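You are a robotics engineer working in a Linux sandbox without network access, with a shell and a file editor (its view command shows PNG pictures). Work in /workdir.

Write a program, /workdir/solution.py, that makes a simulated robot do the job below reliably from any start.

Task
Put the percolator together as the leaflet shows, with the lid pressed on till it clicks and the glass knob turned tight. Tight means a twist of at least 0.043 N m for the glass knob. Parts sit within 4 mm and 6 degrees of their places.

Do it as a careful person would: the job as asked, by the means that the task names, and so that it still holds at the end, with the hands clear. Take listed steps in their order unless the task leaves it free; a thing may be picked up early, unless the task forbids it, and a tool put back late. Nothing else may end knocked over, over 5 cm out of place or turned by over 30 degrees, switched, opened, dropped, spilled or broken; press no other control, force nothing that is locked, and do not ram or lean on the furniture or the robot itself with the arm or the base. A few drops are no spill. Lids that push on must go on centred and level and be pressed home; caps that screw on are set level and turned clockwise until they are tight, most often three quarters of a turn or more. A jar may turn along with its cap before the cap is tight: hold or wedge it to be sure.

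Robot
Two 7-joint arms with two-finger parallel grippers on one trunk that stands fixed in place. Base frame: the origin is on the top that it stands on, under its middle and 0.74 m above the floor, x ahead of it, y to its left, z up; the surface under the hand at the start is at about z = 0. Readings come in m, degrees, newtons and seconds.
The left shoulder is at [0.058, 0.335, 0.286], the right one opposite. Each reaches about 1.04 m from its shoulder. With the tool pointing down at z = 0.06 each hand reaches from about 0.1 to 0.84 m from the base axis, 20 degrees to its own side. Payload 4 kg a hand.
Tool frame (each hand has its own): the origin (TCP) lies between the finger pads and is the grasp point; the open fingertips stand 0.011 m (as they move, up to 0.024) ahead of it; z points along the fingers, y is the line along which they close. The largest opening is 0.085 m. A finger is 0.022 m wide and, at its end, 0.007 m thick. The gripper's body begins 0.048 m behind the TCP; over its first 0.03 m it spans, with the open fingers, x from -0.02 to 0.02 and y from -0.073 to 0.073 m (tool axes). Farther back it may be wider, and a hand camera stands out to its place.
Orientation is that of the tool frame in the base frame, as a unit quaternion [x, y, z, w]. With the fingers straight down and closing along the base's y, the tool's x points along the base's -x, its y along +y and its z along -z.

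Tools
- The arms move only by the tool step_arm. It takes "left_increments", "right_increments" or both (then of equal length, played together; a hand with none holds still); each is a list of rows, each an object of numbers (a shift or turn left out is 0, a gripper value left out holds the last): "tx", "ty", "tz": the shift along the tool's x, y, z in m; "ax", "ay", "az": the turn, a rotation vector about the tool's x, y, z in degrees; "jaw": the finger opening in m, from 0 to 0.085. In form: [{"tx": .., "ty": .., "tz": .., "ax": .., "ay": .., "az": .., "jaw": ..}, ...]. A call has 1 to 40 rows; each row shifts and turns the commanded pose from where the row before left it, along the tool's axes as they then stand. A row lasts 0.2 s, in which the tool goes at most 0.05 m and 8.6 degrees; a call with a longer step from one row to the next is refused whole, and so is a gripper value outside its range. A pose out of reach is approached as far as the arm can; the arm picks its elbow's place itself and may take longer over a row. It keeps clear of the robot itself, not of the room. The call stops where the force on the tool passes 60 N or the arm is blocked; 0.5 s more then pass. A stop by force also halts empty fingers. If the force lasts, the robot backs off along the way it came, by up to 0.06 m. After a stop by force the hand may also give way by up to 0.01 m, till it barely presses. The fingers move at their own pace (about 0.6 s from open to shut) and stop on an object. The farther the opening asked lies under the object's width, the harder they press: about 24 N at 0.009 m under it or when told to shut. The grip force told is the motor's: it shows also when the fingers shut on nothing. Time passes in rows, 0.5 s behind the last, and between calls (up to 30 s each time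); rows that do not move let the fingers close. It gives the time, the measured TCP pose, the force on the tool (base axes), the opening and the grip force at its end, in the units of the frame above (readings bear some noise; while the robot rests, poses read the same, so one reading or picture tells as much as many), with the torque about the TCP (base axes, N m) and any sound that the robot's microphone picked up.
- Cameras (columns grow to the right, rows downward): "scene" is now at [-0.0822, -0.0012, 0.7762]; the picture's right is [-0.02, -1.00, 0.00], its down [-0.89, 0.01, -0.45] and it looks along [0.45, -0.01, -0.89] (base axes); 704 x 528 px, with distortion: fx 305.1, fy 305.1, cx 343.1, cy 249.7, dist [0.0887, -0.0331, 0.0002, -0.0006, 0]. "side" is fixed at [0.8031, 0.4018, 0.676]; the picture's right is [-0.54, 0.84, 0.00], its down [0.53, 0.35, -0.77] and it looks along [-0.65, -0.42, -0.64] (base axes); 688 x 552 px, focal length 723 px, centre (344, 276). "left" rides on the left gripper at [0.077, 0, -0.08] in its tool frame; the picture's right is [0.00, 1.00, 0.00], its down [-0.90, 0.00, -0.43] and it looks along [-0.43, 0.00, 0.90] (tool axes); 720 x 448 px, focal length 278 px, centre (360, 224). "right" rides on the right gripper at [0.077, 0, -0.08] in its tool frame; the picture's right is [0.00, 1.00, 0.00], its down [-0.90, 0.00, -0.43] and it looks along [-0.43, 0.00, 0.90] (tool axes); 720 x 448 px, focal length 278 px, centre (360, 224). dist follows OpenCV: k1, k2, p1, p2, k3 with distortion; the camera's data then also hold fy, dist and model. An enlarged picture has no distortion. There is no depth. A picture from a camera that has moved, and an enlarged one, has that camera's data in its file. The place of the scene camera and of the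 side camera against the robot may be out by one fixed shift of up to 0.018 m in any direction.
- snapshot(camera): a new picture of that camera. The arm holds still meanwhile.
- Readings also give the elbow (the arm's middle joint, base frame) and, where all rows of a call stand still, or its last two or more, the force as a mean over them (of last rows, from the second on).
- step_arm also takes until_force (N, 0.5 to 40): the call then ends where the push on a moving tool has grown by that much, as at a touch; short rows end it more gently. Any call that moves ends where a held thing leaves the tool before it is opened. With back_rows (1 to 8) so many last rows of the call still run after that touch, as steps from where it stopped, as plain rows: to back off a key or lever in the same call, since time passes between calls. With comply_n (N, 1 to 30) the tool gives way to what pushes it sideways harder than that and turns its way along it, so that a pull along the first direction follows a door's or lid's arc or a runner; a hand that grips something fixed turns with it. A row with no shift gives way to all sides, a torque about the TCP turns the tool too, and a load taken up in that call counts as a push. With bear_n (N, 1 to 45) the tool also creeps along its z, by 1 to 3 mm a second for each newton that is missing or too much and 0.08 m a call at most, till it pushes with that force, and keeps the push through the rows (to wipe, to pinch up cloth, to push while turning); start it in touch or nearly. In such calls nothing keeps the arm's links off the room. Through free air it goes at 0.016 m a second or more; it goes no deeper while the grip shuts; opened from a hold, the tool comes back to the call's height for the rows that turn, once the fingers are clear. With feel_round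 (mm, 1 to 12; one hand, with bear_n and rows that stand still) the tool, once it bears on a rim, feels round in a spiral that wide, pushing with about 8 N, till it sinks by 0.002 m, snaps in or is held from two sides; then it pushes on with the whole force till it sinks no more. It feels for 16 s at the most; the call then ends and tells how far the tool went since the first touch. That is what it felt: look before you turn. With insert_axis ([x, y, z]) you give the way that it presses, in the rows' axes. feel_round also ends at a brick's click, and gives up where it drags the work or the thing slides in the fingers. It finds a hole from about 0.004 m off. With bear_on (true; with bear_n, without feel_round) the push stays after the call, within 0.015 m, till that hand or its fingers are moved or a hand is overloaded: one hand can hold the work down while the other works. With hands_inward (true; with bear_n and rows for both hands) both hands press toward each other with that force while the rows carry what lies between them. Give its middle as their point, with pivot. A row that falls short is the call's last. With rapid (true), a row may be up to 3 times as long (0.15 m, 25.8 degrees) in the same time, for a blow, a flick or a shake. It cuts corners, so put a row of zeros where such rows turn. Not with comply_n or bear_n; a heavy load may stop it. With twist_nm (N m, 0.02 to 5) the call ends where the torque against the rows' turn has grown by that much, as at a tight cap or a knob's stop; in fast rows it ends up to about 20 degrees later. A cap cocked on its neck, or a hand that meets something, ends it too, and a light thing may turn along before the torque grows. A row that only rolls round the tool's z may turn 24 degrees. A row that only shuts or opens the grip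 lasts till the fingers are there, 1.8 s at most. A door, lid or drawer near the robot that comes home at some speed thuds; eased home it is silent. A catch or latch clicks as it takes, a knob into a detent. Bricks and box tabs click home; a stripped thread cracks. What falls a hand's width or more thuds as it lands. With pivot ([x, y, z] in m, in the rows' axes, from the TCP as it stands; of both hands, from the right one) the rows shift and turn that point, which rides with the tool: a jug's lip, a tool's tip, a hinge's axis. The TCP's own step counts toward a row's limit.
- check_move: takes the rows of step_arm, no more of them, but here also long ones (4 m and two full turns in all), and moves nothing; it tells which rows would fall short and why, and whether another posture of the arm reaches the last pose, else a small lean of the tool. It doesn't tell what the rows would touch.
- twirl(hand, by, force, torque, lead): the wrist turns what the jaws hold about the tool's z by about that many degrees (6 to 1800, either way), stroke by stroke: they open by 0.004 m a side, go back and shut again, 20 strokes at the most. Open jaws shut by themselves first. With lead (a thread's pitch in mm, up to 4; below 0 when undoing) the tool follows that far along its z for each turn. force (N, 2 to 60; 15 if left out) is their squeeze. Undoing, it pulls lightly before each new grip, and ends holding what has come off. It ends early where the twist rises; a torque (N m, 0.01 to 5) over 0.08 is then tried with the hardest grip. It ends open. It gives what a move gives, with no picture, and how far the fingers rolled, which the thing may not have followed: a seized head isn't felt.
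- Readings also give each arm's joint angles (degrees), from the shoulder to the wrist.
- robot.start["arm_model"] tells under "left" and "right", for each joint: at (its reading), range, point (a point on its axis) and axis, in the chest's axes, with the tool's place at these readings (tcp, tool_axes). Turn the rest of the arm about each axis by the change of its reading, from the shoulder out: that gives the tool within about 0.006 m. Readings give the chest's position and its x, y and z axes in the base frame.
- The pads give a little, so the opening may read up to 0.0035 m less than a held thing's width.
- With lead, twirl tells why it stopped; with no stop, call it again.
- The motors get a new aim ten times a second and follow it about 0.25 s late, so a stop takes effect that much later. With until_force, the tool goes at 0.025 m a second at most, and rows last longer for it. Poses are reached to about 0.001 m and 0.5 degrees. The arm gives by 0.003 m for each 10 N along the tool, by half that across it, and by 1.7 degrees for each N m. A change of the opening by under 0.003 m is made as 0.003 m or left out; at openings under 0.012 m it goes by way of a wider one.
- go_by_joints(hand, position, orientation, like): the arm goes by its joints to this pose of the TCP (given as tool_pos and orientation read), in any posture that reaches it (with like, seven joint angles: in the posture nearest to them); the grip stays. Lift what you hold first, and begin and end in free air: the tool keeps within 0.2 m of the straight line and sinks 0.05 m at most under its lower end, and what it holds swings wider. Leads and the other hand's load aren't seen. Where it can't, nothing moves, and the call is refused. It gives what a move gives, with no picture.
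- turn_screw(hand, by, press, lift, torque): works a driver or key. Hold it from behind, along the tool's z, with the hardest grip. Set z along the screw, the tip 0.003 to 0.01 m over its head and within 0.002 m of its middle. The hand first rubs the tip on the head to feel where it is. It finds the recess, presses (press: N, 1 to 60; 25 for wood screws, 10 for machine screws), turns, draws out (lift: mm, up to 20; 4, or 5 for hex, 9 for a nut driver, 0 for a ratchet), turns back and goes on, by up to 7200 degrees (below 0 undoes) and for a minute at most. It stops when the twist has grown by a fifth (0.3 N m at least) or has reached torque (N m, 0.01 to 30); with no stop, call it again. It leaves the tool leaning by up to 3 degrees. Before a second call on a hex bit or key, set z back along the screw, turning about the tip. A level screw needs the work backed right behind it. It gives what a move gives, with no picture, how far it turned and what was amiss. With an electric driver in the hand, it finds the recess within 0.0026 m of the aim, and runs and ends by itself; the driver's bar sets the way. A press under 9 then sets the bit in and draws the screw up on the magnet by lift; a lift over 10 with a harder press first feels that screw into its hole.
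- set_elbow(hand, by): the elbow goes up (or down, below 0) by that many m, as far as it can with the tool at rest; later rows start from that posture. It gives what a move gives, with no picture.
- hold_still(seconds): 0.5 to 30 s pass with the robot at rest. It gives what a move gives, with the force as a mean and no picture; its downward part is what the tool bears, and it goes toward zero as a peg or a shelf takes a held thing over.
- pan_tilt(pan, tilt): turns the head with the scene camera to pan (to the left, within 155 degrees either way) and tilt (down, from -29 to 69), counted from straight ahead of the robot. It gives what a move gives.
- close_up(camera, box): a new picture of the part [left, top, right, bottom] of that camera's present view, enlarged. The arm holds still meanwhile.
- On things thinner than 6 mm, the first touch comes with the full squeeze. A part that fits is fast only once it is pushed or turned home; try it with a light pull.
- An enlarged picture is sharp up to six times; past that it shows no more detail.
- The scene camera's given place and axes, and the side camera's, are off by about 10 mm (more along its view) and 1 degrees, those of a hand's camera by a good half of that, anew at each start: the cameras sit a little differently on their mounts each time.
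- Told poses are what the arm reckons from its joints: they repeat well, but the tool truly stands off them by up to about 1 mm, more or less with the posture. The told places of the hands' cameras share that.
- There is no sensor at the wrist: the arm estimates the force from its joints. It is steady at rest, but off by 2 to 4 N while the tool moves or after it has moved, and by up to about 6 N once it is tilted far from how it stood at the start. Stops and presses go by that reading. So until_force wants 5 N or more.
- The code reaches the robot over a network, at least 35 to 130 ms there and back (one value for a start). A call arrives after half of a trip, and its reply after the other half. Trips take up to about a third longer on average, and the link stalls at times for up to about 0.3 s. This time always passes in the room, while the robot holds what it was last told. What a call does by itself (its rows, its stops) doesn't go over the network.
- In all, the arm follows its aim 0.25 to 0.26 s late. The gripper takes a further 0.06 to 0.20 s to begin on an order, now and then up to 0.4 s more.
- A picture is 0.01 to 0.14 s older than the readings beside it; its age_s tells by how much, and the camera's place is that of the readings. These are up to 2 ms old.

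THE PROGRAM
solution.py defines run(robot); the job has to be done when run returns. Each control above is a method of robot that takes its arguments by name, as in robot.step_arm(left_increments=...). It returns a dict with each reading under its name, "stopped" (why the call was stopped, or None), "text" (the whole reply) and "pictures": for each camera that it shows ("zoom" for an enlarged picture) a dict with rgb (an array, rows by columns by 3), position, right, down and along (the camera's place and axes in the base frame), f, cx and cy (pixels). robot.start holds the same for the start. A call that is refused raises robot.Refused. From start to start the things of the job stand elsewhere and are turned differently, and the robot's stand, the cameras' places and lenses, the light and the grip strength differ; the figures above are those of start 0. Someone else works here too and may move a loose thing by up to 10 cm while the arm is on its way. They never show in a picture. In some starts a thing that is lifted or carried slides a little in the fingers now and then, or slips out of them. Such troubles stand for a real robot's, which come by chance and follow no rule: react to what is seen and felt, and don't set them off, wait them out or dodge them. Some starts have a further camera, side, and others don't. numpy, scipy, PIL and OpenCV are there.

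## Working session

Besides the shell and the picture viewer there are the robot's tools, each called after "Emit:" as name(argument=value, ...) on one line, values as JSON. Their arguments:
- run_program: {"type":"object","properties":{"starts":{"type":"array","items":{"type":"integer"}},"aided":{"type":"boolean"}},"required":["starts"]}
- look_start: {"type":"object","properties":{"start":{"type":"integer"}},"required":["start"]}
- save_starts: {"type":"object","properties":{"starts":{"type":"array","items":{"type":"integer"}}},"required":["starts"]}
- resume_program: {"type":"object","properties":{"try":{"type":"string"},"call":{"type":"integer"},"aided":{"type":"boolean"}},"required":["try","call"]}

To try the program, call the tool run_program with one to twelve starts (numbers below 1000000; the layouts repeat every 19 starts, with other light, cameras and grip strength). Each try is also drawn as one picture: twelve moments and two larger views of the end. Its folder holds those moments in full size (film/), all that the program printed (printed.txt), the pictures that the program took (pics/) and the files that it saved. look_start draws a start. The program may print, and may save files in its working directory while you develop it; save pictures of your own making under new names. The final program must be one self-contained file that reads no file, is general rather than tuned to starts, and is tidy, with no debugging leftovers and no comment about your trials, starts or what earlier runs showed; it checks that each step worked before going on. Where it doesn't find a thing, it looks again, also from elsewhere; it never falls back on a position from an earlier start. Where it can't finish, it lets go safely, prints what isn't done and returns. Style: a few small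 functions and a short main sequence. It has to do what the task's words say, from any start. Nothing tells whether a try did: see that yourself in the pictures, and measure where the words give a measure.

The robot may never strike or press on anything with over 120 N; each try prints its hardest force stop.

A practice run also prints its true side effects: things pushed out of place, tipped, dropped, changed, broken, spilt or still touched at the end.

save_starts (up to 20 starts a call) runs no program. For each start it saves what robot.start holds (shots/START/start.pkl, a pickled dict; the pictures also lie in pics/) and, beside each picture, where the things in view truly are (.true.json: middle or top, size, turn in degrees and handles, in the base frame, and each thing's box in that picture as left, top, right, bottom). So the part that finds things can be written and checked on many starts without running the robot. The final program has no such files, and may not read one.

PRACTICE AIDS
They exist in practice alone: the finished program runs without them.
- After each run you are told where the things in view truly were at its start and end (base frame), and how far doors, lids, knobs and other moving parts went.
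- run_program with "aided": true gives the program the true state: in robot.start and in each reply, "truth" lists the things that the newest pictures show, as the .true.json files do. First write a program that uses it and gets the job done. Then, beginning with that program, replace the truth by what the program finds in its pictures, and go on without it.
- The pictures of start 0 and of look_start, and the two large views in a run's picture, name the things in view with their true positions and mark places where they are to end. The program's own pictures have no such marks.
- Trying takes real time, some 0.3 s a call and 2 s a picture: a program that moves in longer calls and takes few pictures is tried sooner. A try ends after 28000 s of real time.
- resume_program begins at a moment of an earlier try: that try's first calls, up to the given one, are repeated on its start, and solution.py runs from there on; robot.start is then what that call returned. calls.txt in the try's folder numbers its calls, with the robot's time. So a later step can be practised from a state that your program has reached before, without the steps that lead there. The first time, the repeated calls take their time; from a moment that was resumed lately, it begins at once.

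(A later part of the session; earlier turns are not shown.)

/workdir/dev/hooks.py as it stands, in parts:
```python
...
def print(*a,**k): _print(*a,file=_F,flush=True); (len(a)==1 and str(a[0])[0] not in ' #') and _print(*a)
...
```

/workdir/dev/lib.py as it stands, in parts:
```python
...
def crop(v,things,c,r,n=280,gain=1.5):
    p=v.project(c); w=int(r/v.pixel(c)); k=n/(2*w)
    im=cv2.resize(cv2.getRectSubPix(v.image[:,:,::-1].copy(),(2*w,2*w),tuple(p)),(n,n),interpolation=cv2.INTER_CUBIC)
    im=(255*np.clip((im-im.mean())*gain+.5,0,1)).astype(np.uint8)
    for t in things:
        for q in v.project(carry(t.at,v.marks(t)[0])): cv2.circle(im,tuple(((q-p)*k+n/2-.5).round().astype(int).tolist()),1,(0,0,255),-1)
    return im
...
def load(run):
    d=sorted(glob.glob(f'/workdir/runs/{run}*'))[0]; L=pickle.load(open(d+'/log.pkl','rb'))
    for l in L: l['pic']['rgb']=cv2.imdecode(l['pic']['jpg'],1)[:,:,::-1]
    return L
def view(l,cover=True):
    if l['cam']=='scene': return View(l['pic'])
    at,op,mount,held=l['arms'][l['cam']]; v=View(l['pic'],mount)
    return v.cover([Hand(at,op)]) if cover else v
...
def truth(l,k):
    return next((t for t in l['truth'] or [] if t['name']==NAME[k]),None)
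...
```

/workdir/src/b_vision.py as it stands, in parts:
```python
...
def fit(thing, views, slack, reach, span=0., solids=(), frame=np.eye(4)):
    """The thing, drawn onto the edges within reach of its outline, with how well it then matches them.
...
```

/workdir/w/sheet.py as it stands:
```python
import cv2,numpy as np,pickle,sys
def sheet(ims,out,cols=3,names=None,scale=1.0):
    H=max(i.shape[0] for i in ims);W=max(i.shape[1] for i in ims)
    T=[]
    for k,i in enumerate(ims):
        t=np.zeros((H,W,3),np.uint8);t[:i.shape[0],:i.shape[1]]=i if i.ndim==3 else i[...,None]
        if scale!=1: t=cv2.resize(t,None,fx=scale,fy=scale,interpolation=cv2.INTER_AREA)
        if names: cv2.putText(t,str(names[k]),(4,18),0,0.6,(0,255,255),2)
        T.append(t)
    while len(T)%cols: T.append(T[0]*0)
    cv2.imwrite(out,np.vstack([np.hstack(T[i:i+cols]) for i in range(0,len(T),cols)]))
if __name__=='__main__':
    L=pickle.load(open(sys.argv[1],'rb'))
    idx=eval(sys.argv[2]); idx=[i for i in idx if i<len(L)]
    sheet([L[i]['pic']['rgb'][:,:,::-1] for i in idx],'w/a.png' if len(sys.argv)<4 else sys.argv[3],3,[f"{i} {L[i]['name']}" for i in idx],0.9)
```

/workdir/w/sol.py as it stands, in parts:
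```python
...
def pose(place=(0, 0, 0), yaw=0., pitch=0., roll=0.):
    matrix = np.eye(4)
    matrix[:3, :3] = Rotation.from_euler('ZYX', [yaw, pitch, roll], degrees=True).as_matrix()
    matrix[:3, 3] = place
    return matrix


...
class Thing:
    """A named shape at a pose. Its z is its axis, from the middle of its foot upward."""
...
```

```bash
cd /workdir; cat runs/017_start4/dev.txt | cut -c1-170 | head -130
```

```text
## prepare () call 0 t 0 pic 0
 survey[7] 
      leaflet m0.91 [583.6, -60.1, 22.8] t0.4
      pot m0.00 [297.6, -45.7, 20.0] t0.0 err[-6.6, -5.2, 19.5] tt0
      fittings m0.80 [297.6, -45.7, 20.0] t0.0
 calibrate[13] left [-1.0, -2.1, -2.7] [0.07, -0.45, 0.41] res 0.52 pot m0.00 [303.5, -40.1, 0.0] t0.0 err[-0.7, 0.4, -0.5] tt0
 calibrate[19] right [4.1, 1.7, -3.6] [-0.13, -0.03, -0.34] res 0.53 pot m0.00 [303.8, -40.0, 0.0] t0.0 err[-0.4, 0.5, -0.5] tt0
 survey[27] 
      leaflet m0.91 [589.6, -54.5, 2.9] t0.4
      pot m0.00 [303.8, -40.0, 0.0] t0.0 err[-0.4, 0.5, -0.5] tt0
      fittings m0.66 [303.8, -40.0, 0.0] t0.0
      basket m0.82 [305.0, 190.2, 4.7] t0.3 err[4.0, 1.1, -3.4] tt0
      lid m0.86 [389.2, -371.9, 2.2] t0.5 err[1.1, -2.9, -5.8] tt0
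      filter m0.91 [429.3, 184.4, -14.4] t0.3 err[16.3, 4.3, -22.4] tt0
      spreader m0.82 [253.6, -230.6, -7.7] t0.6 err[5.7, -3.7, -15.7] tt0
      stem m0.80 [387.4, 314.2, 6.5] t0.3 err[5.3, 0.9, -1.5] tt0
      knob m0.51 [242.4, -359.4, 0.8] t0.0 err[0.4, -2.4, -7.6] tt0
      spring m0.51 [324.5, 292.0, 1.0] t0.0 err[4.5, 2.0, -7.0] tt0
 prepare[27] drift [6.0, 5.6, -19.9]
## put_in ('stem',) call 51 t 75 pic 28
 choose[27] left grasp [-2.0, 0.0, 0.0] goal [304.0, -40.0, 143.0] [-60.0, 0.0, -0.0] pot True
 inspect[29] stem m0.77 [381.8, 313.0, 9.2] t0.3 err[0.1, 0.2, 1.2] tt0
 choose[29] left grasp [-3.0, -0.0, -0.0] goal [304.0, -40.0, 143.0] [-60.0, 0.0, -0.0] pot True
 grip[30] stem m0.78 [381.9, 312.9, 9.5] t0.3 err[0.2, 0.1, 1.5] tt0 w 0.0088 off [0.1, 0.2, -0.3]
 check_grip[32] shift [-0.5, -0.6, -0.3] turn 0.3 stem m0.76 [279.1, 2.5, 153.5] t0.5 err[-0.2, -0.3, 1.5] tt0
 sight[32] [303.2, -40.1, 129.0] rel pot [0.0, 0.0] m0.98 err[-1.0, 0.3, -0.5] tt0
 lower[32] off [0.8, -0.3, -0.7] foot 1.3 F [0.8, -0.3, 1.6]
 in_place[34] ok rel [-0.3, -0.3, 0.7] stem m0.70 [303.0, -40.3, 4.7] t0.2 err[-0.8, -0.3, 0.7] tt0
## put_in ('spring',) call 75 t 114 pic 35
 choose[34] left grasp [45.0, -0.0, 0.0] goal [303.0, -40.0, 105.0] [-60.0, 0.0, -0.0] pot True
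 inspect[36] spring m0.51 [324.5, 297.4, 2.5] t0.0 err[4.5, 7.4, -5.5] tt0
 choose[36] left grasp [-15.0, -0.0, -0.0] goal [303.0, -40.0, 105.0] [-60.0, 0.0, -0.0] pot True
the spring has moved
## put_in ('spring',) call 84 t 129 pic 38
 choose[37] left grasp [45.0, -0.0, 0.0] goal [303.0, -40.0, 105.0] [-60.0, 0.0, -0.0] pot True
 inspect[39] spring m0.63 [245.1, 349.1, 4.3] t0.0 err[-1.9, 0.1, -3.7] tt0
 choose[39] left grasp [-0.0, -20.0, -0.0] goal [306.0, -45.0, 116.0] [-60.0, -20.0, -0.0] pot True
 inspect[41] spring m0.62 [245.7, 348.8, 5.8] t0.0 err[-1.3, -0.2, -2.2] tt0
 choose[41] left grasp [-0.0, -20.0, -0.0] goal [306.0, -45.0, 116.0] [-60.0, -20.0, -0.0] pot True
   [97] NOTE ['stopped in row 5 (left hand): the force on the tool changed by as much as was asked; the c']
 grip[42] spring m0.64 [245.1, 348.9, 3.7] t0.0 err[-1.9, -0.1, -4.3] tt0 w 0.0143 off [0.9, -0.4, 2.7]
 check_grip[44] shift [-2.0, -0.2, -2.7] turn 0.3 spring m0.54 [277.6, 4.6, 173.9] t0.4 err[-1.4, 2.6, -1.1] tt0
 sight[45] [303.7, -40.3, 146.0] rel pot [-0.3, 0.2] m0.60 err[-0.3, -0.1, -0.5] tt0
   [108] NOTE ['stopped in row 4 (left hand): the force on the tool changed by as much as was asked; the c']
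 lower[45] off [0.2, -1.0, 58.3] foot 144.4 F [0.2, -0.2, 1.0]
 check_grip[47] shift [-0.5, 0.1, -0.6] turn 0.6 spring m0.49 [278.4, 2.7, 172.2] t0.5 err[-1.7, 2.7, -0.8] tt6
 sight[48] [303.8, -40.5, 146.0] rel pot [-0.2, 0.1] m0.67 err[-0.2, -0.1, -0.5] tt0
 lower[48] off [0.6, 0.2, 0.2] foot 86.3 F [-0.3, 0.0, 1.4]
 in_place[50] ok rel [-0.2, -0.2, 2.0] spring m0.48 [303.2, -40.3, 50.0] t0.1 err[-0.8, -0.3, 2.0] tt0
## put_in ('basket',) call 125 t 172 pic 51
 choose[50] left grasp [-25.0, -0.0, -0.0] goal [303.0, -40.0, 115.0] [-60.0, 0.0, -0.0] pot True
 inspect[52] basket m0.83 [300.5, 189.0, 7.8] t0.3 err[-0.6, 0.1, -0.2] tt0
 choose[52] left grasp [-30.0, 0.0, -0.0] goal [303.0, -40.0, 115.0] [-60.0, 0.0, -0.0] pot True
 grip[53] basket m0.81 [300.6, 189.2, 8.1] t0.2 err[-0.5, 0.3, 0.1] tt0 w 0.0136 off [0.4, -0.0, -0.3]
 check_grip[55] shift [0.0, -0.4, -0.7] turn 0.2 basket m0.83 [273.2, 12.6, 171.3] t0.2 err[0.2, 0.6, 0.3] tt0
 sight[56] [303.4, -40.5, 146.0] rel pot [0.1, -0.2] m0.65 err[-0.9, 0.2, -0.5] tt0
 lower[56] off [-0.5, 0.3, 2.8] foot 66.8 F [0.2, -0.1, 5.0]
 in_place[58] ok rel [-0.9, -0.1, 0.4] basket m0.85 [302.4, -39.9, 66.4] t0.4 err[-0.5, 0.1, 0.4] tt0
## put_in ('filter',) call 150 t 200 pic 59
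 choose[58] left grasp [-14.0, 1.0, -1.0] goal [303.0, -40.0, 104.0] [-60.0, 0.0, -0.0] pot True
 inspect[60] filter m0.90 [409.9, 180.3, -1.1] t0.6 err[-3.1, 0.4, -9.1] tt0
 choose[60] left grasp [-18.0, -0.0, -1.0] goal [303.0, -40.0, 104.0] [-60.0, 0.0, -0.0] pot True
 grip[61] filter m0.74 [410.2, 180.7, 4.4] t0.3 err[-2.8, 0.8, -3.6] tt0 w 0.0221 off [0.6, -0.6, 2.2]
 check_grip[63] shift [0.4, -0.1, -1.2] turn 0.2 filter m0.80 [276.0, 8.5, 172.3] t0.5 err[-1.1, 2.5, -2.7] tt1
 sight[63] [302.6, -40.0, 146.0] rel pot [-0.8, -0.1] m0.74 err[-0.8, 0.6, -0.5] tt0
   [169] NOTE ['stopped in row 10 (left hand): the force on the tool changed by as much as was asked; the ']
 lower[63] off [0.2, -0.2, 38.3] foot 112.3 F [-0.3, -0.8, 3.2]
 check_grip[65] shift [0.1, -0.0, -0.2] turn 0.3 filter m0.83 [275.9, 8.1, 170.4] t0.5 err[-1.1, 3.0, -2.6] tt0
 sight[65] [302.8, -40.3, 146.0] rel pot [-0.8, -0.2] m0.76 err[-0.6, 0.4, -0.5] tt0
   [178] NOTE ['stopped in row 10 (left hand): the force on the tool changed by as much as was asked; the ']
 lower[65] off [0.7, -1.1, 39.2] foot 113.2 F [-0.6, 0.3, 2.6]
 check_grip[67] shift [0.0, 0.4, 0.1] turn 0.1 filter m0.81 [275.3, 7.7, 170.5] t0.2 err[-1.6, 2.6, -2.5] tt0
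 sight[67] [302.5, -40.2, 146.0] rel pot [-0.8, -0.1] m0.76 err[-0.9, 0.4, -0.5] tt0
   [187] NOTE ['stopped in row 10 (left hand): the force on the tool changed by as much as was asked; the ']
 lower[67] off [1.2, 0.2, 38.9] foot 112.9 F [0.8, 0.0, 2.1]
 check_grip[69] shift [0.0, -0.4, 0.2] turn 0.0 filter m0.80 [275.3, 7.3, 170.5] t0.1 err[-1.7, 2.3, -2.5] tt0
 sight[69] [302.8, -40.3, 146.0] rel pot [-0.8, -0.3] m0.75 err[-0.6, 0.4, -0.5] tt0
   [196] NOTE ['stopped in row 10 (left hand): the force on the tool changed by as much as was asked; the ']
 lower[69] off [0.4, -0.8, 38.3] foot 112.3 F [-1.1, -1.1, 1.3]
 check_grip[71] shift [-0.3, -0.0, -0.1] turn 0.1 filter m0.82 [275.7, 7.5, 171.2] t0.2 err[-1.3, 2.6, -2.8] tt0
 sight[71] [302.7, -40.5, 146.0] rel pot [-0.8, -0.4] m0.75 err[-0.7, 0.4, -0.5] tt0
   [205] NOTE ['stopped in row 10 (left hand): the force on the tool changed by as much as was asked; the ']
 lower[71] off [-0.2, -1.3, 38.8] foot 112.8 F [-0.4, -0.6, 3.7]
 check_grip[73] shift [0.1, 0.0, -0.2] turn 0.0 filter m0.81 [275.7, 7.4, 170.7] t0.2 err[-1.3, 2.4, -3.3] tt0
 sight[73] [303.3, -40.2, 146.0] rel pot [-0.2, -0.1] m0.76 err[-0.7, 0.4, -0.5] tt0
   [214] NOTE ['stopped in row 10 (left hand): the force on the tool changed by as much as was asked; the ']
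 lower[73] off [0.5, -0.5, 39.1] foot 113.1 F [0.2, -0.4, 1.7]
the filter does not go in
   [218] NOTE ['stopped in row 8 (left hand): the force on the tool changed by as much as was asked; the c']
 lower[73] off [-0.1, 0.8, 10.3] foot 5.9 F [0.5, -1.0, 2.7]
## put_in ('filter',) call 220 t 283 pic 74
 choose[73] left grasp [-19.0, -0.0, -0.0] goal [303.0, -40.0, 104.0] [-90.0, 0.0, -0.0] pot True
 inspect[75] filter m0.89 [409.6, 181.4, -1.0] t0.5 err[-2.4, 0.4, -9.0] tt0
 choose[75] left grasp [-18.0, -0.0, -0.0] goal [303.0, -40.0, 104.0] [-90.0, 0.0, -0.0] pot True
 grip[76] filter m0.75 [410.0, 181.7, 4.4] t0.3 err[-2.0, 0.8, -3.6] tt0 w 0.0211 off [1.4, -0.3, 2.3]
 check_grip[78] shift [1.6, -0.2, -1.6] turn 0.4 filter m0.81 [304.0, 14.1, 171.7] t0.3 err[0.0, 3.1, -2.3] tt0
 sight[78] [303.5, -40.3, 146.0] rel pot [0.1, -0.3] m0.77 err[-0.8, 0.4, -0.5] tt0
   [238] NOTE ['stopped in row 10 (left hand): the force on the tool changed by as much as was asked; the ']
 lower[78] off [0.3, -0.0, 39.0] foot 113.0 F [1.4, 0.6, 1.1]
 check_grip[80] shift [-0.2, 0.2, -0.3] turn 0.3 filter m0.80 [303.3, 15.1, 170.4] t0.3 err[0.3, 3.0, -2.6] tt0
 sight[80] [303.8, -40.4, 146.0] rel pot [0.1, -0.4] m0.79 err[-0.6, 0.4, -0.5] tt0
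   [247] NOTE ['stopped in row 10 (left hand): the force on the tool changed by as much as was asked; the ']
 lower[80] off [0.2, 0.2, 39.1] foot 113.1 F [-0.6, -0.6, 1.7]
 check_grip[82] shift [0.3, -0.0, 0.5] turn 0.4 filter m0.79 [303.8, 14.7, 170.0] t0.2 err[-0.2, 2.8, -3.0] tt0
 sight[82] [303.5, -40.5, 146.0] rel pot [0.2, -0.4] m0.80 err[-0.9, 0.3, -0.5] tt0
   [256] NOTE ['stopped in row 10 (left hand): the force on the tool changed by as much as was asked; the ']
 lower[82] off [-0.5, -0.5, 39.1] foot 113.1 F [-0.5, 1.4, 4.0]
 check_grip[84] shift [0.1, -0.4, 0.1] turn 0.1 filter m0.82 [302.7, 14.6, 170.8] t0.2 err[-0.3, 2.6, -2.2] tt0
 sight[84] [303.9, -40.8, 146.0] rel pot [0.3, -0.5] m0.81 err[-0.6, 0.1, -0.5] tt0
   [265] NOTE ['stopped in row 11 (left hand): the force on the tool changed by as much as was asked; the ']
 lower[84] off [-0.0, -0.7, 38.4] foot 112.4 F [0.9, -0.9, 2.0]
 check_grip[86] shift [-0.1, 0.4, 0.7] turn 0.4 filter m0.80 [303.4, 14.4, 170.4] t0.3 err[-0.6, 2.3, -2.6] tt0
 sight[86] [303.7, -40.9, 146.0] rel pot [0.3, -0.6] m0.78 err[-0.9, 0.2, -0.5] tt0
   [274] NOTE ['stopped in row 11 (left hand): the force on the tool changed by as much as was asked; the ']
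 lower[86] off [-0.0, -0.8, 38.2] foot 112.2 F [-0.7, -0.8, 3.3]
 check_grip[88] shift [-0.1, -0.3, -0.6] turn 0.3 filter m0.81 [303.8, 14.9, 171.0] t0.3 err[-0.2, 3.0, -3.0] tt1
 sight[88] [304.2, -40.7, 146.0] rel pot [0.7, -0.7] m0.79 err[-0.7, 0.4, -0.5] tt0
   [283] NOTE ['stopped in row 10 (left hand): the force on the tool changed by as much as was asked; the ']
 lower[88] off [0.7, -0.3, 38.7] foot 112.7 F [-0.4, -1.2, 2.6]
the filter does not go in
   [287] NOTE ['stopped in row 8 (left hand): the force on the tool changed by as much as was asked; the c']
 lower[88] off [-0.2, -0.3, 10.4] foot 5.7 F [-1.0, -1.0, 2.7]
## put_in ('filter',) call 289 t 365 pic 89
 choose[88] left grasp [-23.0, 0.0, -1.0] goal [303.0, -40.0, 104.0] [-60.0, 0.0, -0.0] pot True
 inspect[90] filter m0.89 [409.5, 181.6, -1.2] t0.5 err[-2.4, 0.6, -9.2] tt0
 choose[90] left grasp [-27.0, -0.0, -0.0] goal [303.0, -40.0, 104.0] [-60.0, 0.0, -0.0] pot True
 grip[91] filter m0.79 [410.2, 181.8, 4.1] t0.1 err[-1.8, 0.9, -3.9] tt0 w 0.0218 off [0.9, -0.1, 2.4]
 check_grip[93] shift [0.6, -0.2, -1.1] turn 0.1 filter m0.79 [277.2, 8.4, 171.6] t0.4 err[-1.8, 2.3, -2.4] tt0
 sight[93] [304.1, -40.8, 146.0] rel pot [0.6, -0.7] m0.77 err[-0.7, 0.4, -0.5] tt0
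   [309] NOTE ['stopped in row 10 (left hand): the force on the tool changed by as much as was asked; the ']
```

```bash
cd /workdir/dev; export OMP_NUM_THREADS=1 OPENBLAS_NUM_THREADS=1; cat > t1.py <<'E'
from lib import *
L=load('017'); ims=[]
print(truth(L[63],'filter'),truth(L[44],'spring'))
for i,k in ((61,'filter'),(63,'filter'),(42,'spring'),(44,'spring')):
    l=L[i]; v=view(l); c=np.array(truth(l,k)['centre']); t=Thing(k,pose(c-Thing(k).middle))
    t=fit(t,[v],(1,1,0,0,0,0),0.001,0.001); print(t.match,t.middle-c)
    ims.append(crop(v,[t],t.middle,t.size*1.15,n=520 if k=='filter' else 340,gain=1.3))
cv2.imwrite('../w/a.png',np.hstack([ims[0],ims[1],cv2.resize(np.vstack(ims[2:]),(260,520))]))
E
python3 t1.py
```

```text
{'name': 'filter disc', 'centre': [0.277, 0.006, 0.183], 'size': [0.075, 0.075, 0.016], 'yaw': -31.0, 'tilt': 1, 'foot_top_z': [0.174, 0.192]} {'name': 'basket spring', 'centre': [0.279, 0.002, 0.184], 'size': [0.015, 0.014, 0.018], 'yaw': -140.0, 'tilt': 0, 'foot_top_z': [0.175, 0.193]}
0.6742804050445557 [-0.00084212  0.00064302  0.        ]
0.579112708568573 [-0.00091421  0.00116521  0.        ]
0.6521530747413635 [-0.00012227  0.00010524  0.        ]
0.5426554679870605 [-0.00049798  0.00102116  0.        ]
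```

View /workdir/w/a.png

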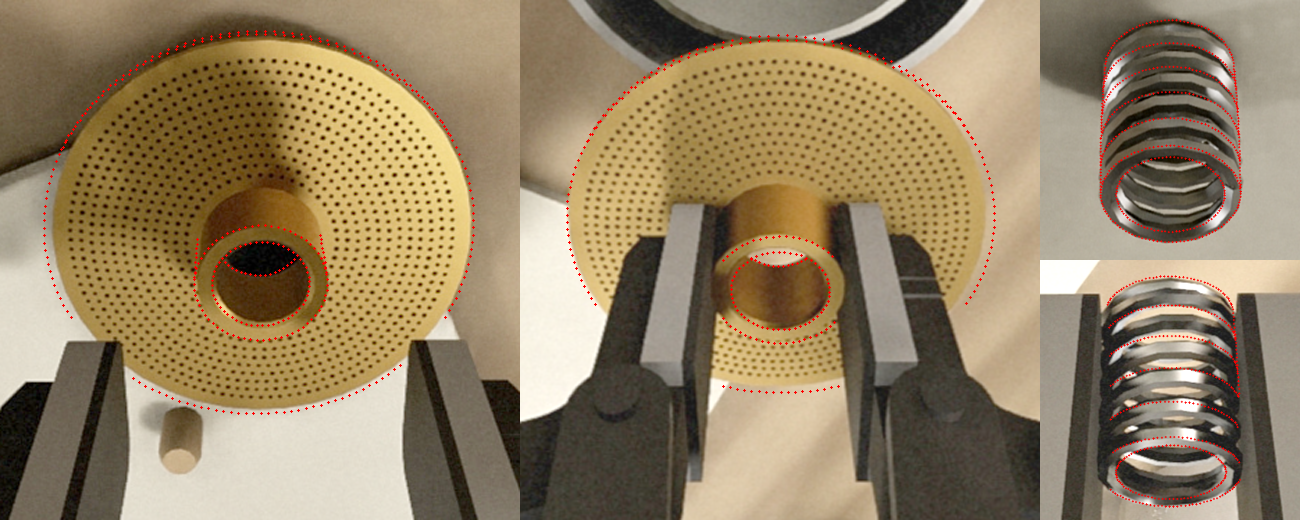

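```bash
cd /workdir; wc -l src/*.py dev/*.py; cat src/a_shapes.py
```

```text
  210 src/a_shapes.py
  162 src/b_vision.py
   96 src/c_search.py
  149 src/d_arm.py
  111 src/e_plan.py
  365 src/f_task.py
   44 dev/cal0.py
   22 dev/cal1.py
   16 dev/hb.py
   81 dev/hooks.py
   54 dev/lib.py
   31 dev/prof.py
   50 dev/prof2.py
    8 dev/t1.py
   15 dev/t_crop.py
   30 dev/t_cue.py
   16 dev/t_h.py
   10 dev/t_k.py
   12 dev/t_leaf.py
   26 dev/t_plan.py
   25 dev/t_scene.py
   83 dev/v1.py
   55 dev/x0.py
   79 dev/x1.py
 1750 total
"""Puts the percolator together: pump stem, spring, basket, filter disc, spreader plate, lid, glass knob.

Every part is a body of revolution. It is found by laying its outline over the edges in the pictures,
and the same shapes tell where the hands have room. Lengths are in m and angles in degrees.
"""
from collections import namedtuple
from copy import copy
from functools import lru_cache, partial
from itertools import pairwise, product

import cv2
import numpy as np
from numpy.linalg import inv, norm
from scipy.optimize import least_squares
from scipy.spatial.transform import Rotation

# ---------------------------------------------------------------- shapes

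# Half sections as (radius, height) in mm, counterclockwise.
SECTIONS = {
    'pot': [(0, 0), (56, 0), (52.55, 129), (49.55, 129), (52.5, 4), (0, 4)],
    'stem': [(0, 0), (27.1, 0), (24.1, 7), (4.4, 13.5), (4.4, 41), (7.5, 41), (7.5, 44), (4.4, 44), (4.4, 138),
             (3.5, 142), (2.6, 142), (2.6, 120), (0, 120)],
    'tip': [(2.6, 0), (4.3, 0), (4.4, 8), (3.5, 12), (2.6, 12)],
    'spring': [(5.2, 0), (6.7, 0), (6.8, 3.6), (6.85, 7.2), (6.85, 10.8), (6.8, 14.4), (6.7, 18), (5.2, 18)],
    'basket': [(5.3, 0), (41, 0), (41.3, 47.4), (42.5, 50), (39.9, 50), (38.5, 4), (6.7, 4), (6.7, 49), (5.5, 49)],
    'filter': [(7.8, 0), (37.2, 0), (37.2, 2), (10.7, 2), (10.7, 16), (7.8, 16)],
    'spreader': [(5.5, 0), (44.2, 0), (44.2, 2), (8.6, 2), (8.6, 14), (5.9, 14)],
    'lid': [(11.3, 15), (45.8, 7), (45.8, 0), (48, 0), (49.4, 7), (53.7, 7), (53.7, 9), (14.9, 18), (14.9, 28),
            (11.3, 28)],
    'knob': [(7, 0), (10.2, 0), (10.4, 8), (16.4, 8), (16.4, 24.2), (12, 31.2), (0, 31.2), (0, 28), (7, 24.2)],
}
# Chains of lines in mm, each with its radius: the pot's spout and handle, and the leaflet's sheet, which faces its -x.
WIRES = {
    'fittings': [(0, [(-51, 16, 129), (-74, 0, 129), (-51, -16, 129)]),
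                 (7, [(56, 0, 110), (86, 0, 110), (96, 0, 103), (99, 0, 88), (99, 0, 66), (88, 0, 34)])],
    'leaflet': [(0, [(-96, -210, 3), (-96, 210, 3), (57, 210, 265), (57, -210, 265), (-96, -210, 3)])],
}
# The tilts at which a part can lie on the table.
RESTS = {'stem': [0, 99], 'spring': [0, 90], 'basket': [0, 88, 180], 'filter': [0, 152], 'spreader': [0, 161],
         'lid': [0, 154], 'knob': [0, 90, 122, 180]}
UP = np.array([0., 0., 1.])
STAR = np.vstack([np.eye(3), -np.eye(3)])


def unit(v):
    return v / (norm(v, axis=-1, keepdims=True) + 1e-12)


def pose(place=(0, 0, 0), yaw=0., pitch=0., roll=0.):
    matrix = np.eye(4)
    matrix[:3, :3] = Rotation.from_euler('ZYX', [yaw, pitch, roll], degrees=True).as_matrix()
    matrix[:3, 3] = place
    return matrix


def nudge(change):
    """The pose for a shift (m) and a rotation vector (radians)."""
    matrix = np.eye(4)
    matrix[:3, :3], matrix[:3, 3] = cv2.Rodrigues(np.array(change[3:], float))[0], change[:3]
    return matrix


def carry(matrix, points):
    return np.asarray(points) @ matrix[:3, :3].T + matrix[:3, 3]


def heading(v):
    return np.degrees(np.arctan2(v[1], v[0]))


def wrap(degrees):
    return (degrees + 180) % 360 - 180


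def angle(a, b):
    return np.degrees(np.arccos(np.clip(unit(a) @ unit(b), -1, 1)))


def along(corners, gap):
    """Points on a chain of straight lines, and the lines' directions there."""
    rows = [np.r_[a + t * (b - a), unit(b - a)] for a, b in pairwise(corners)
            for n in [int(norm(b - a) / gap) + 1] for t in (np.arange(n) + .5) / n]
    return np.hsplit(np.array(rows), 2)


def ring(radius, height, count):
    a = np.linspace(0, 2 * np.pi, count, endpoint=False)
    return np.c_[radius * np.cos(a), radius * np.sin(a), height + 0 * a], np.c_[-np.sin(a), np.cos(a), 0 * a]


@lru_cache
def distance_table(name):
    """Signed distance to the section at 4 cells a mm, by height (from -50 mm) and radius."""
    solid = np.zeros((1000, 800), np.uint8)
    for side in (1, -1):
        corners = (np.array(SECTIONS[name]) * [side, 1] + [100, 50]) * 4
        cv2.fillPoly(solid, [np.round(corners * 16).astype(np.int32)], 1, shift=4)
    table = cv2.distanceTransform(1 - solid, cv2.DIST_L2, 5) - cv2.distanceTransform(solid, cv2.DIST_L2, 5)
    return (table[:, 400:] + 1) / 4000


@lru_cache
def shape(name):
    """A thing's section and wires, in m."""
    return (np.reshape(SECTIONS.get(name, []), (-1, 2)) / 1000,
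            [(radius / 1000, np.array(corners) / 1000) for radius, corners in WIRES.get(name, [])])


@lru_cache
def skin(name):
    """Points all over a thing's surface."""
    section, wires = shape(name)
    if name == 'leaflet':
        side = along(np.vstack([wires[0][1][1:3], (0.096, 0, 0.003)]) * [1, 0, 1], 0.012)[0]
        return np.vstack([side + [0, y, 0] for y in np.linspace(-0.21, 0.21, 36)])
    if wires:
        return np.vstack([along(corners, 0.004)[0] + radius * way for radius, corners in wires for way in STAR])
    steps = along(np.vstack([section, section[0]]), 0.008)[0]
    return np.vstack([ring(r, h, int(r / 0.001) + 6)[0] for r, h in np.vstack([section, steps])])


class Thing:
    """A named shape at a pose. Its z is its axis, from the middle of its foot upward."""

    def __init__(self, name, at=np.eye(4), match=0.):
        self.name, self.at, self.match = name, at, match
        self.section, self.wires = shape(name)
        extent = [*self.section] + [(norm(corner[:2]), corner[2]) for _, corners in self.wires for corner in corners]
        self.radius, self.height = np.max(extent, 0)
        self.size = np.hypot(self.radius, self.height / 2)
        self.foot, self.axis = at[:3, 3], at[:3, 2]
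        self.middle, self.top = self.foot + self.axis * self.height / 2, self.foot + self.axis * self.height
        self.tilt = angle(self.axis, UP)

    def moved(self, by):
        return Thing(self.name, by @ self.at, self.match)

    def points(self):
        return carry(self.at, skin(self.name))

    def pieces(self):
        """Convex sets of points that together make up the thing."""
        rings = [ring(r, h, 24)[0] for r, h in self.section]
        pieces = [np.vstack(pair) for pair in pairwise(rings)]
        pieces += [np.vstack(corners + 1.3 * radius * STAR[:, None]) for radius, corners in self.wires]
        return [carry(self.at, piece) for piece in pieces]

    def distance(self, points):
        local = carry(inv(self.at), points)
        row, column = (local[..., 2] + 0.05) * 4000, np.hypot(local[..., 0], local[..., 1]) * 4000
        i, j = np.clip(row, 0, 999), np.minimum(column, 399)
        return distance_table(self.name)[(i + .5).astype(int), (j + .5).astype(int)] + np.hypot(row - i, column - j) / 4000

    def outline(self, eye, gap):
        """Points and directions, in the thing's own frame, of its edges as seen from the eye."""
        eye, glass, lines = carry(inv(self.at), eye), self.name == 'knob', []
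        for radius, corners in self.wires:
            points, ways = along(corners, gap / 2)
            lines += [(points + side * unit(np.cross(ways, eye - points)), ways) for side in {radius, -radius}]
        for (r0, h0), (r, h), (r1, h1) in zip(np.roll(self.section, 1, 0), self.section, np.roll(self.section, -1, 0)):
            if r > 0 and (glass or (r - r0) * (h1 - h) > (h - h0) * (r1 - r)):
                points, ways = ring(r, h, int(2 * np.pi * (r + 0.2 * self.size) / gap))
                out, up = points[:, :2] @ eye[:2] / r - r, eye[2] - h
                facing = (out * (h - h0) > up * (r - r0)) | (out * (h1 - h) > up * (r1 - r))
                lines.append((points[facing], ways[facing]))
            if abs(h1 - h) > 0.003 and r + r1 > 0 and (glass or h1 > h):
                cosine = (r + (r1 - r) / (h1 - h) * (eye[2] - h)) / norm(eye[:2])
                for side in (1, -1) if abs(cosine) < 1 else ():
                    turn = pose(yaw=heading(eye) + side * np.degrees(np.arccos(cosine)))
                    lines.append(along(carry(turn, [(r, 0, h), (r1, 0, h1)]), gap))
        points, ways = map(np.vstack, zip(*lines))
        shown = ~hidden(points, eye, [Thing(self.name)], 2 * self.size)
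        return points[shown], ways[shown]


def hidden(points, eye, solids, depth=0.16):
    """Which of the points the solids hide from the eye."""
    opaque = [solid for solid in solids if len(solid.section) and solid.name != 'knob']
    if not opaque:
        return np.zeros(len(points), bool)
    rays = points[:, None] + unit(eye - points)[:, None] * np.arange(0.0008, depth, 0.001)[:, None]
    return np.any([solid.distance(rays).min(1) < 0 for solid in opaque], 0)


def fingertip(opening):
    """How far the fingertips stand ahead of the tool's origin."""
    return 0.024 - 9 * (opening / 2 - 0.005) ** 2


class Hand:
    """The gripper, its camera and the wrist as boxes, mirrored in the tool's y."""

    def __init__(self, at, opening):
        self.at = at
        g, t = 500 * opening, 1000 * fingertip(opening)
        self.boxes = np.array([
            [(-11, g, t - 38), (11, g + 7, t)], [(-8, g, t - 40), (8, g + 14, t - 7)],
            [(-19, g, t - 54), (19, g + 19, t - 40)], [(-19, 6, -48), (19, g + 33, t - 52)],
            [(-20, -9, -80), (20, 73, -48)], [(-40, -9, -150), (40, 62, -78)], [(-48, -9, -330), (48, 48, -150)],
            [(30, -9, -120), (98, 20, -84)], [(30, -9, -205), (85, 46, -150)]]) / 1000

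    def distance(self, points):
        local = carry(inv(self.at), points)[..., None, :]
        local[..., 1] = abs(local[..., 1])
        return np.maximum(self.boxes[:, 0] - local, local - self.boxes[:, 1]).max(-1).min(-1)

    def pieces(self):
        corners = np.array([list(product(*box.T)) for box in self.boxes])
        return carry(self.at, np.vstack([corners, corners * [1, -1, 1]]))
```

```bash
cd /workdir; cat src/b_vision.py src/c_search.py
```

```text
# ---------------------------------------------------------------- seeing

FAINT = 1.5e-4  # squared contrast at which an edge counts half


class View:
    """A picture and the place of its camera, put right by the mount's known error."""

    def __init__(self, picture, mount=np.eye(4)):
        self.told = pose(picture['position'])
        self.told[:3, :3] = Rotation.from_matrix(np.c_[picture['right'], picture['down'], picture['along']]).as_matrix()
        self.to_camera = inv(self.told @ mount)
        self.eye = (self.told @ mount)[:3, 3]
        self.f, self.centre = picture['f'], np.array([picture['cx'], picture['cy']]) - 0.5
        self.image = np.sqrt(picture['rgb'].astype(np.float32) / 255 + 0.02)
        self.open, self.fields = np.zeros(self.image.shape[:2], np.uint8), {}
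        self.open[4:-4, 4:-4] = 1

    def cover(self, solids):
        """A copy of the view that takes no notice of where these solids show."""
        view = copy(self)
        view.open = self.open.copy()
        for piece in (piece for solid in solids for piece in solid.pieces()):
            if carry(self.to_camera, piece)[:, 2].min() > 0.01:
                hull = cv2.convexHull(self.project(piece).astype(np.int32))
                cv2.fillConvexPoly(view.open, hull, 0)
                cv2.polylines(view.open, [hull], True, 0, 5)
        return view

    def project(self, points):
        local = carry(self.to_camera, points)
        return local[..., :2] / np.maximum(local[..., 2:], 0.01) * self.f + self.centre

    def pixel(self, point):
        """The size of a pixel at that point."""
        return max(carry(self.to_camera, point)[2], 0.01) / self.f

    def shows(self, points):
        column, row = np.clip(self.project(points), 0, np.array(self.open.shape[::-1]) - 1).astype(int).T
        return self.open[row, column] > 0

    def normals(self, points, ways):
        return unit(self.project(points + 1e-4 * ways) - self.project(points))[:, ::-1] * [1, -1]

    def field(self, blur):
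        """Squared contrast, with the edge's direction as a doubled angle, and the same squashed to 0..1."""
        blur = round(max(blur, 1) * 2) / 2
        if blur not in self.fields:
            smooth = cv2.GaussianBlur(self.image, (0, 0), blur)
            smooth += 1.5 * (smooth - smooth.mean(2, keepdims=True))
            x, y = (cv2.Sobel(smooth, -1, *way, scale=blur / 8) for way in ((1, 0), (0, 1)))
            field = np.dstack([(x * x - y * y).sum(2), (2 * x * y).sum(2)])
            self.fields[blur] = field, field / (norm(field, axis=2, keepdims=True) + FAINT)
        return self.fields[blur]

    def edges(self, points, ways, reach):
        """For each point the edge next to it: its pixel, its normal, its strength (0..1) and its doubt in pixels."""
        size = self.pixel(points.mean(0))
        span, normals = max(reach / size, 1.5), self.normals(points, ways)
        steps = np.linspace(-span, span, 41)
        pixels = self.project(points)[:, None] + normals[:, None] * steps[:, None]
        field = self.field(max(span / 8, 0.00015 / size))[0]
        across = (cv2.remap(field, pixels.astype(np.float32), None, cv2.INTER_CUBIC) * doubled(normals)[:, None]).sum(2)
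        peak = (across[:, 1:-1] > across[:, :-2]) & (across[:, 1:-1] >= across[:, 2:])
        contrast = np.sqrt(np.maximum(across[:, 1:-1], 0)) * peak
        best = (contrast / (contrast + 0.03) * np.exp(-1.5 * (steps[1:-1] / span) ** 2)).argmax(1)
        rows = np.arange(len(points))
        squared = contrast[rows, best] ** 2
        return pixels[rows, best + 1], normals, squared / (squared + FAINT), np.full(len(points), span / 3)

    def agreement(self, points, ways, grain, shifts=np.zeros((1, 3))):
        """For each shift, how well the picture's edges run along these lines: about 0 by chance, 1 at best."""
        field = self.field(grain / self.pixel(points.mean(0)))[1] * self.open[..., None]
        wanted = np.float32(doubled(self.normals(points, ways)).ravel() / len(points))
        points, scores = np.float32(carry(self.to_camera, points)), []
        for moves in np.array_split(np.float32(shifts @ self.to_camera[:3, :3].T), len(shifts) // 5000 + 1):
            x, y, z = (points[:, k] + moves[:, k, None] for k in range(3))
            column, row = (np.float32(self.f) * u / np.maximum(z, 0.01) + np.float32(c) for u, c in zip((x, y), self.centre))
            scores.append(cv2.remap(field, column, row, cv2.INTER_LINEAR).reshape(len(moves), -1) @ wanted)
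        return np.concatenate(scores)

    def marks(self, thing, solids=()):
        """The part of a thing's outline that is in plain view, and its share of what the solids leave free."""
        points, ways = thing.outline(self.eye, thing.size / 22)
        placed = carry(thing.at, points)
        due = ~hidden(placed, self.eye, solids)
        shown = due & self.shows(placed)
        return points[shown], ways[shown], shown.sum() / max(due.sum(), 1)


def doubled(normals):
    return np.c_[normals[:, 0] ** 2 - normals[:, 1] ** 2, 2 * normals[:, 0] * normals[:, 1]]


def fit(thing, views, slack, reach, span=0., solids=(), frame=np.eye(4)):
    """The thing, drawn onto the edges within reach of its outline, with how well it then matches them.

    The slack (three shifts in mm, three turns in degrees) is given in the frame's axes and holds the change back.
    A second edge close by can trap the outline, so the fit also starts from the best shifts within the span.
    """
    seen = [(view, *view.marks(thing, solids)) for view in views]
    seen = [sight for sight in seen if len(sight[1]) > 15]
    if not seen:
        return Thing(thing.name, thing.at)
    frame = np.c_[frame[:, :3], [*thing.middle, 1]]
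    slack, local = np.r_[np.divide(slack[:3], 1000), np.radians(slack[3:])], inv(frame) @ thing.at

    def outlines(change):
        at = frame @ nudge(change * slack) @ local
        return at, [(view, carry(at, points), ways @ at[:3, :3].T) for view, points, ways, _ in seen]

    def across(change, normals):
        return (np.vstack([view.project(points) for view, points, _ in outlines(change)[1]]) * normals).sum(1)

    def drawn(change):
        for near in np.geomspace(max(reach, 0.0006), 0.0006, 4):
            found = [view.edges(points, ways, near) for view, points, ways in outlines(change)[1]]
            pixels, normals, strength, doubt = map(np.concatenate, zip(*found))
            lie = across(change, normals)
            slope = np.array([across(change + step, normals) - lie for step in 1e-3 * np.eye(6)]) * 1e3 / doubt
            miss = (lie - (pixels * normals).sum(1)) / doubt
            for _ in range(6):
                weighted = slope * strength / (1 + miss ** 2) / 4
                step = np.linalg.solve(weighted @ slope.T + np.eye(6), weighted @ miss + change)
                change, miss = change - step, miss - step @ slope
        at, lines = outlines(change)
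        return Thing(thing.name, at, scores(lines, 0.0003, np.zeros((1, 3)))[0] * min(1, 2 * max(share for *_, share in seen)))

    starts = np.zeros((1, 3))
    if span:
        steps = [np.linspace(-far, far, 2 * min(int(far / 0.0005), 10) + 1) for far in np.minimum(span, 3 * slack[:3])]
        shifts = np.stack(np.meshgrid(*steps), -1).reshape(-1, 3)
        met = scores(outlines(np.zeros(6))[1], max(span / 15, 0.0003), shifts @ frame[:3, :3].T, 150) - 8 * norm(shifts, axis=1)
        starts = np.vstack([starts, peaks(shifts, met, 0.0015, 2)[0]])
    fits = [drawn(np.r_[start / slack[:3].clip(1e-9), 0, 0, 0]) for start in starts]
    return max(fits, key=lambda other: other.match - 5 * norm(other.middle - thing.middle))


def scores(lines, grain, shifts, most=5000):
    """The agreement over several views, at about so many points in each at most."""
    return np.average([view.agreement(points[some], ways[some], grain, shifts) for view, points, ways in lines
                       for some in [slice(None, None, len(points) // most + 1)]], 0, [len(line[1]) for line in lines])


def peaks(shifts, met, gap, count):
    """The best shifts that lie this far apart, and their scores."""
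    met, chosen = met.copy(), []
    while len(chosen) < count and met.max() > -1:
        chosen.append((shifts[met.argmax()], met.max()))
        met[norm(shifts - chosen[-1][0], axis=1) < gap] = -1
    return list(zip(*chosen))


def scan(view, thing, shifts, grain):
    """The thing at those of the shifts where its outline meets most edges."""
    points, ways = thing.outline(view.eye, thing.size / 8)
    lines = [(view, carry(thing.at, points), ways @ thing.at[:3, :3].T)]
    shifts = shifts[np.argsort(-scores(lines, grain, shifts, 40))[:max(len(shifts) // 30, 50)]]
    return [Thing(thing.name, pose(shift) @ thing.at, score)
            for shift, score in zip(*peaks(shifts, scores(lines, grain, shifts), 2 * grain, 2))]


def apart(things, gap, count):
    """The best matches, leaving out those that repeat a better one."""
    best = []
    for thing in sorted(things, key=lambda thing: -thing.match):
        if len(best) < count and all(norm(thing.foot - other.foot) + norm(thing.top - other.top) > gap for other in best):
            best.append(thing)
    return best


def rests(name):
    """The tilts at which a thing can lie still, each with the height of its middle."""
    section = shape(name)[0] - [0, Thing(name).height / 2]
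    return [(tilt, (section @ [np.sin(a), -np.cos(a)]).max()) for tilt in RESTS.get(name, [0]) for a in [np.radians(tilt)]]


def grid(centre, span, step):
    steps = np.arange(-span, span + step / 2, step)
    return np.stack(np.meshgrid(steps + centre[0], steps + centre[1], 0), -1).reshape(-1, 3)


def search(view, name, centre, span, tilts):
    """Candidates for a thing at one of these rests, within the span round the centre."""
    model = Thing(name)
    grain = max(model.size / 25, view.pixel(np.r_[centre[:2], 0]))
    cells = int(span / (0.1 * view.eye[2])) + 1
    found = []
    for cell, (tilt, height) in product(grid(centre, span - span / cells, 2 * span / cells), tilts):
        if view.shows(grid(cell, span / cells, span / cells / 2) + UP * height).any():
            for yaw in np.linspace(0, 360, int(1.5 * model.size / grain) if 1 < tilt < 179 else 1, endpoint=False):
                thing = model.moved(pose(cell + UP * (0.004 + height), yaw, tilt) @ pose(-model.middle))
                found += scan(view, thing, grid((0, 0), span / cells, 1.5 * grain), grain)
    return apart(found, 6 * grain, 4)


def spots(view, name, centre, span):
    """Places that are greener (the knob) or more glittering (the spring) than all round them, with a weight up to 1."""
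    places, size = grid(centre, span + 0.03, 0.001) + UP * 0.016, Thing(name).size * 1000
    places = places.reshape(round(len(places) ** .5), -1, 3)
    pixels = view.project(places).astype(np.float32)
    top = cv2.remap(view.image, pixels, None, cv2.INTER_LINEAR, borderMode=cv2.BORDER_REPLICATE)
    shown = cv2.remap(view.open, pixels, None, cv2.INTER_NEAREST).astype(np.float32)
    if name == 'knob':
        cue = np.log(top + 0.05) @ np.float32([-0.7, 1, -0.3]) / 0.02
    else:
        cue = np.sqrt(abs(cv2.cornerMinEigenVal(top.mean(2), 5))) / 0.06
    share = cv2.GaussianBlur(shown, (0, 0), 0.3 * size)
    cue = np.where(share > 0.5, cv2.GaussianBlur(cue * shown, (0, 0), 0.3 * size) / (share + 1e-6), -np.inf)
    around = np.sort([np.roll(cue, step[:2].astype(int), (0, 1)) for step in ring(1.4 * size, 0, 16)[0]], 0)[-2]
    cue = np.where((share > 0.7) & (around > -np.inf), cue - np.maximum(around, -100), 0)
    if name == 'knob':
        cue *= cv2.GaussianBlur(top[..., 1], (0, 0), 0.3 * size) > 0.75 * np.percentile(top[..., 1], 85)
    peaks = (cue == cv2.dilate(cue, np.ones((25, 25)))) & (cue > 0.3)
    return [(min(cue[peaks][k], 1), places[peaks][k]) for k in np.argsort(-cue[peaks])[:3]]


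def refit(thing, views, reach, span):
    """The fit of a thing at rest. Only wide parts can lean on something, and only lying ones have a heading."""
    lean = 3 if thing.size > 0.03 and thing.name != 'pot' else 0
    return fit(thing, views, (5, 5, 8, lean, lean, 10 if 30 < thing.tilt < 150 else 0), reach, span)


def find(view, name, centre, span, fallen=False):
    """Matches for a thing within the span round the centre. The two small parts are tried at all their rests."""
    if name in ('knob', 'spring'):
        found = [(weight, thing) for weight, place in spots(view, name, centre, span)
                 for tilt in rests(name) for thing in search(view, name, place, 0.008, [tilt])[:2]]
    else:
        found = [(1, thing) for thing in search(view, name, centre, span, rests(name)[:None if fallen else 1])]
    fits = [(weight, refit(thing, [view], thing.size / 30, thing.size / 8)) for weight, thing in found]
    return [Thing(name, thing.at, weight * thing.match) for weight, thing in fits]


def best(things):
    return max(things, key=lambda thing: thing.match, default=None)


def find_fittings(views, pot, solids=()):
    """The pot's spout and handle, and with them the way that it is turned."""
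    def tried(yaw):
        thing = Thing('fittings', pose(pot.foot, yaw))
        marks = [(view, *view.marks(thing, [pot, *solids])[:2]) for view in views]
        return sum(view.agreement(carry(thing.at, points), ways @ thing.at[:3, :3].T, 0.002)[0] * len(points)
                   for view, points, ways in marks if len(points))

    rough = Thing('fittings', pose(pot.foot, max(range(0, 360, 3), key=tried)))
    return fit(rough, views, (0, 0, 0, 0, 0, 3), 0.003, solids=[pot, *solids])


def find_leaflet(wide, views):
    """The leaflet is tried wherever its printed side would face the wide view."""
    found = [thing for yaw in range(-120, 121, 4)
             for thing in scan(wide, Thing('leaflet', pose((0.5, 0, 0), yaw)), grid((0, 0), 0.45, 0.01), 0.006)]
    rough = [fit(thing, [wide], (20, 20, 10, 0, 0, 5), 0.02) for thing in apart(found, 0.05, 6)]
    return best(fit(thing, views, (20, 20, 10, 1, 1, 3), 0.01) for thing in rough)
```

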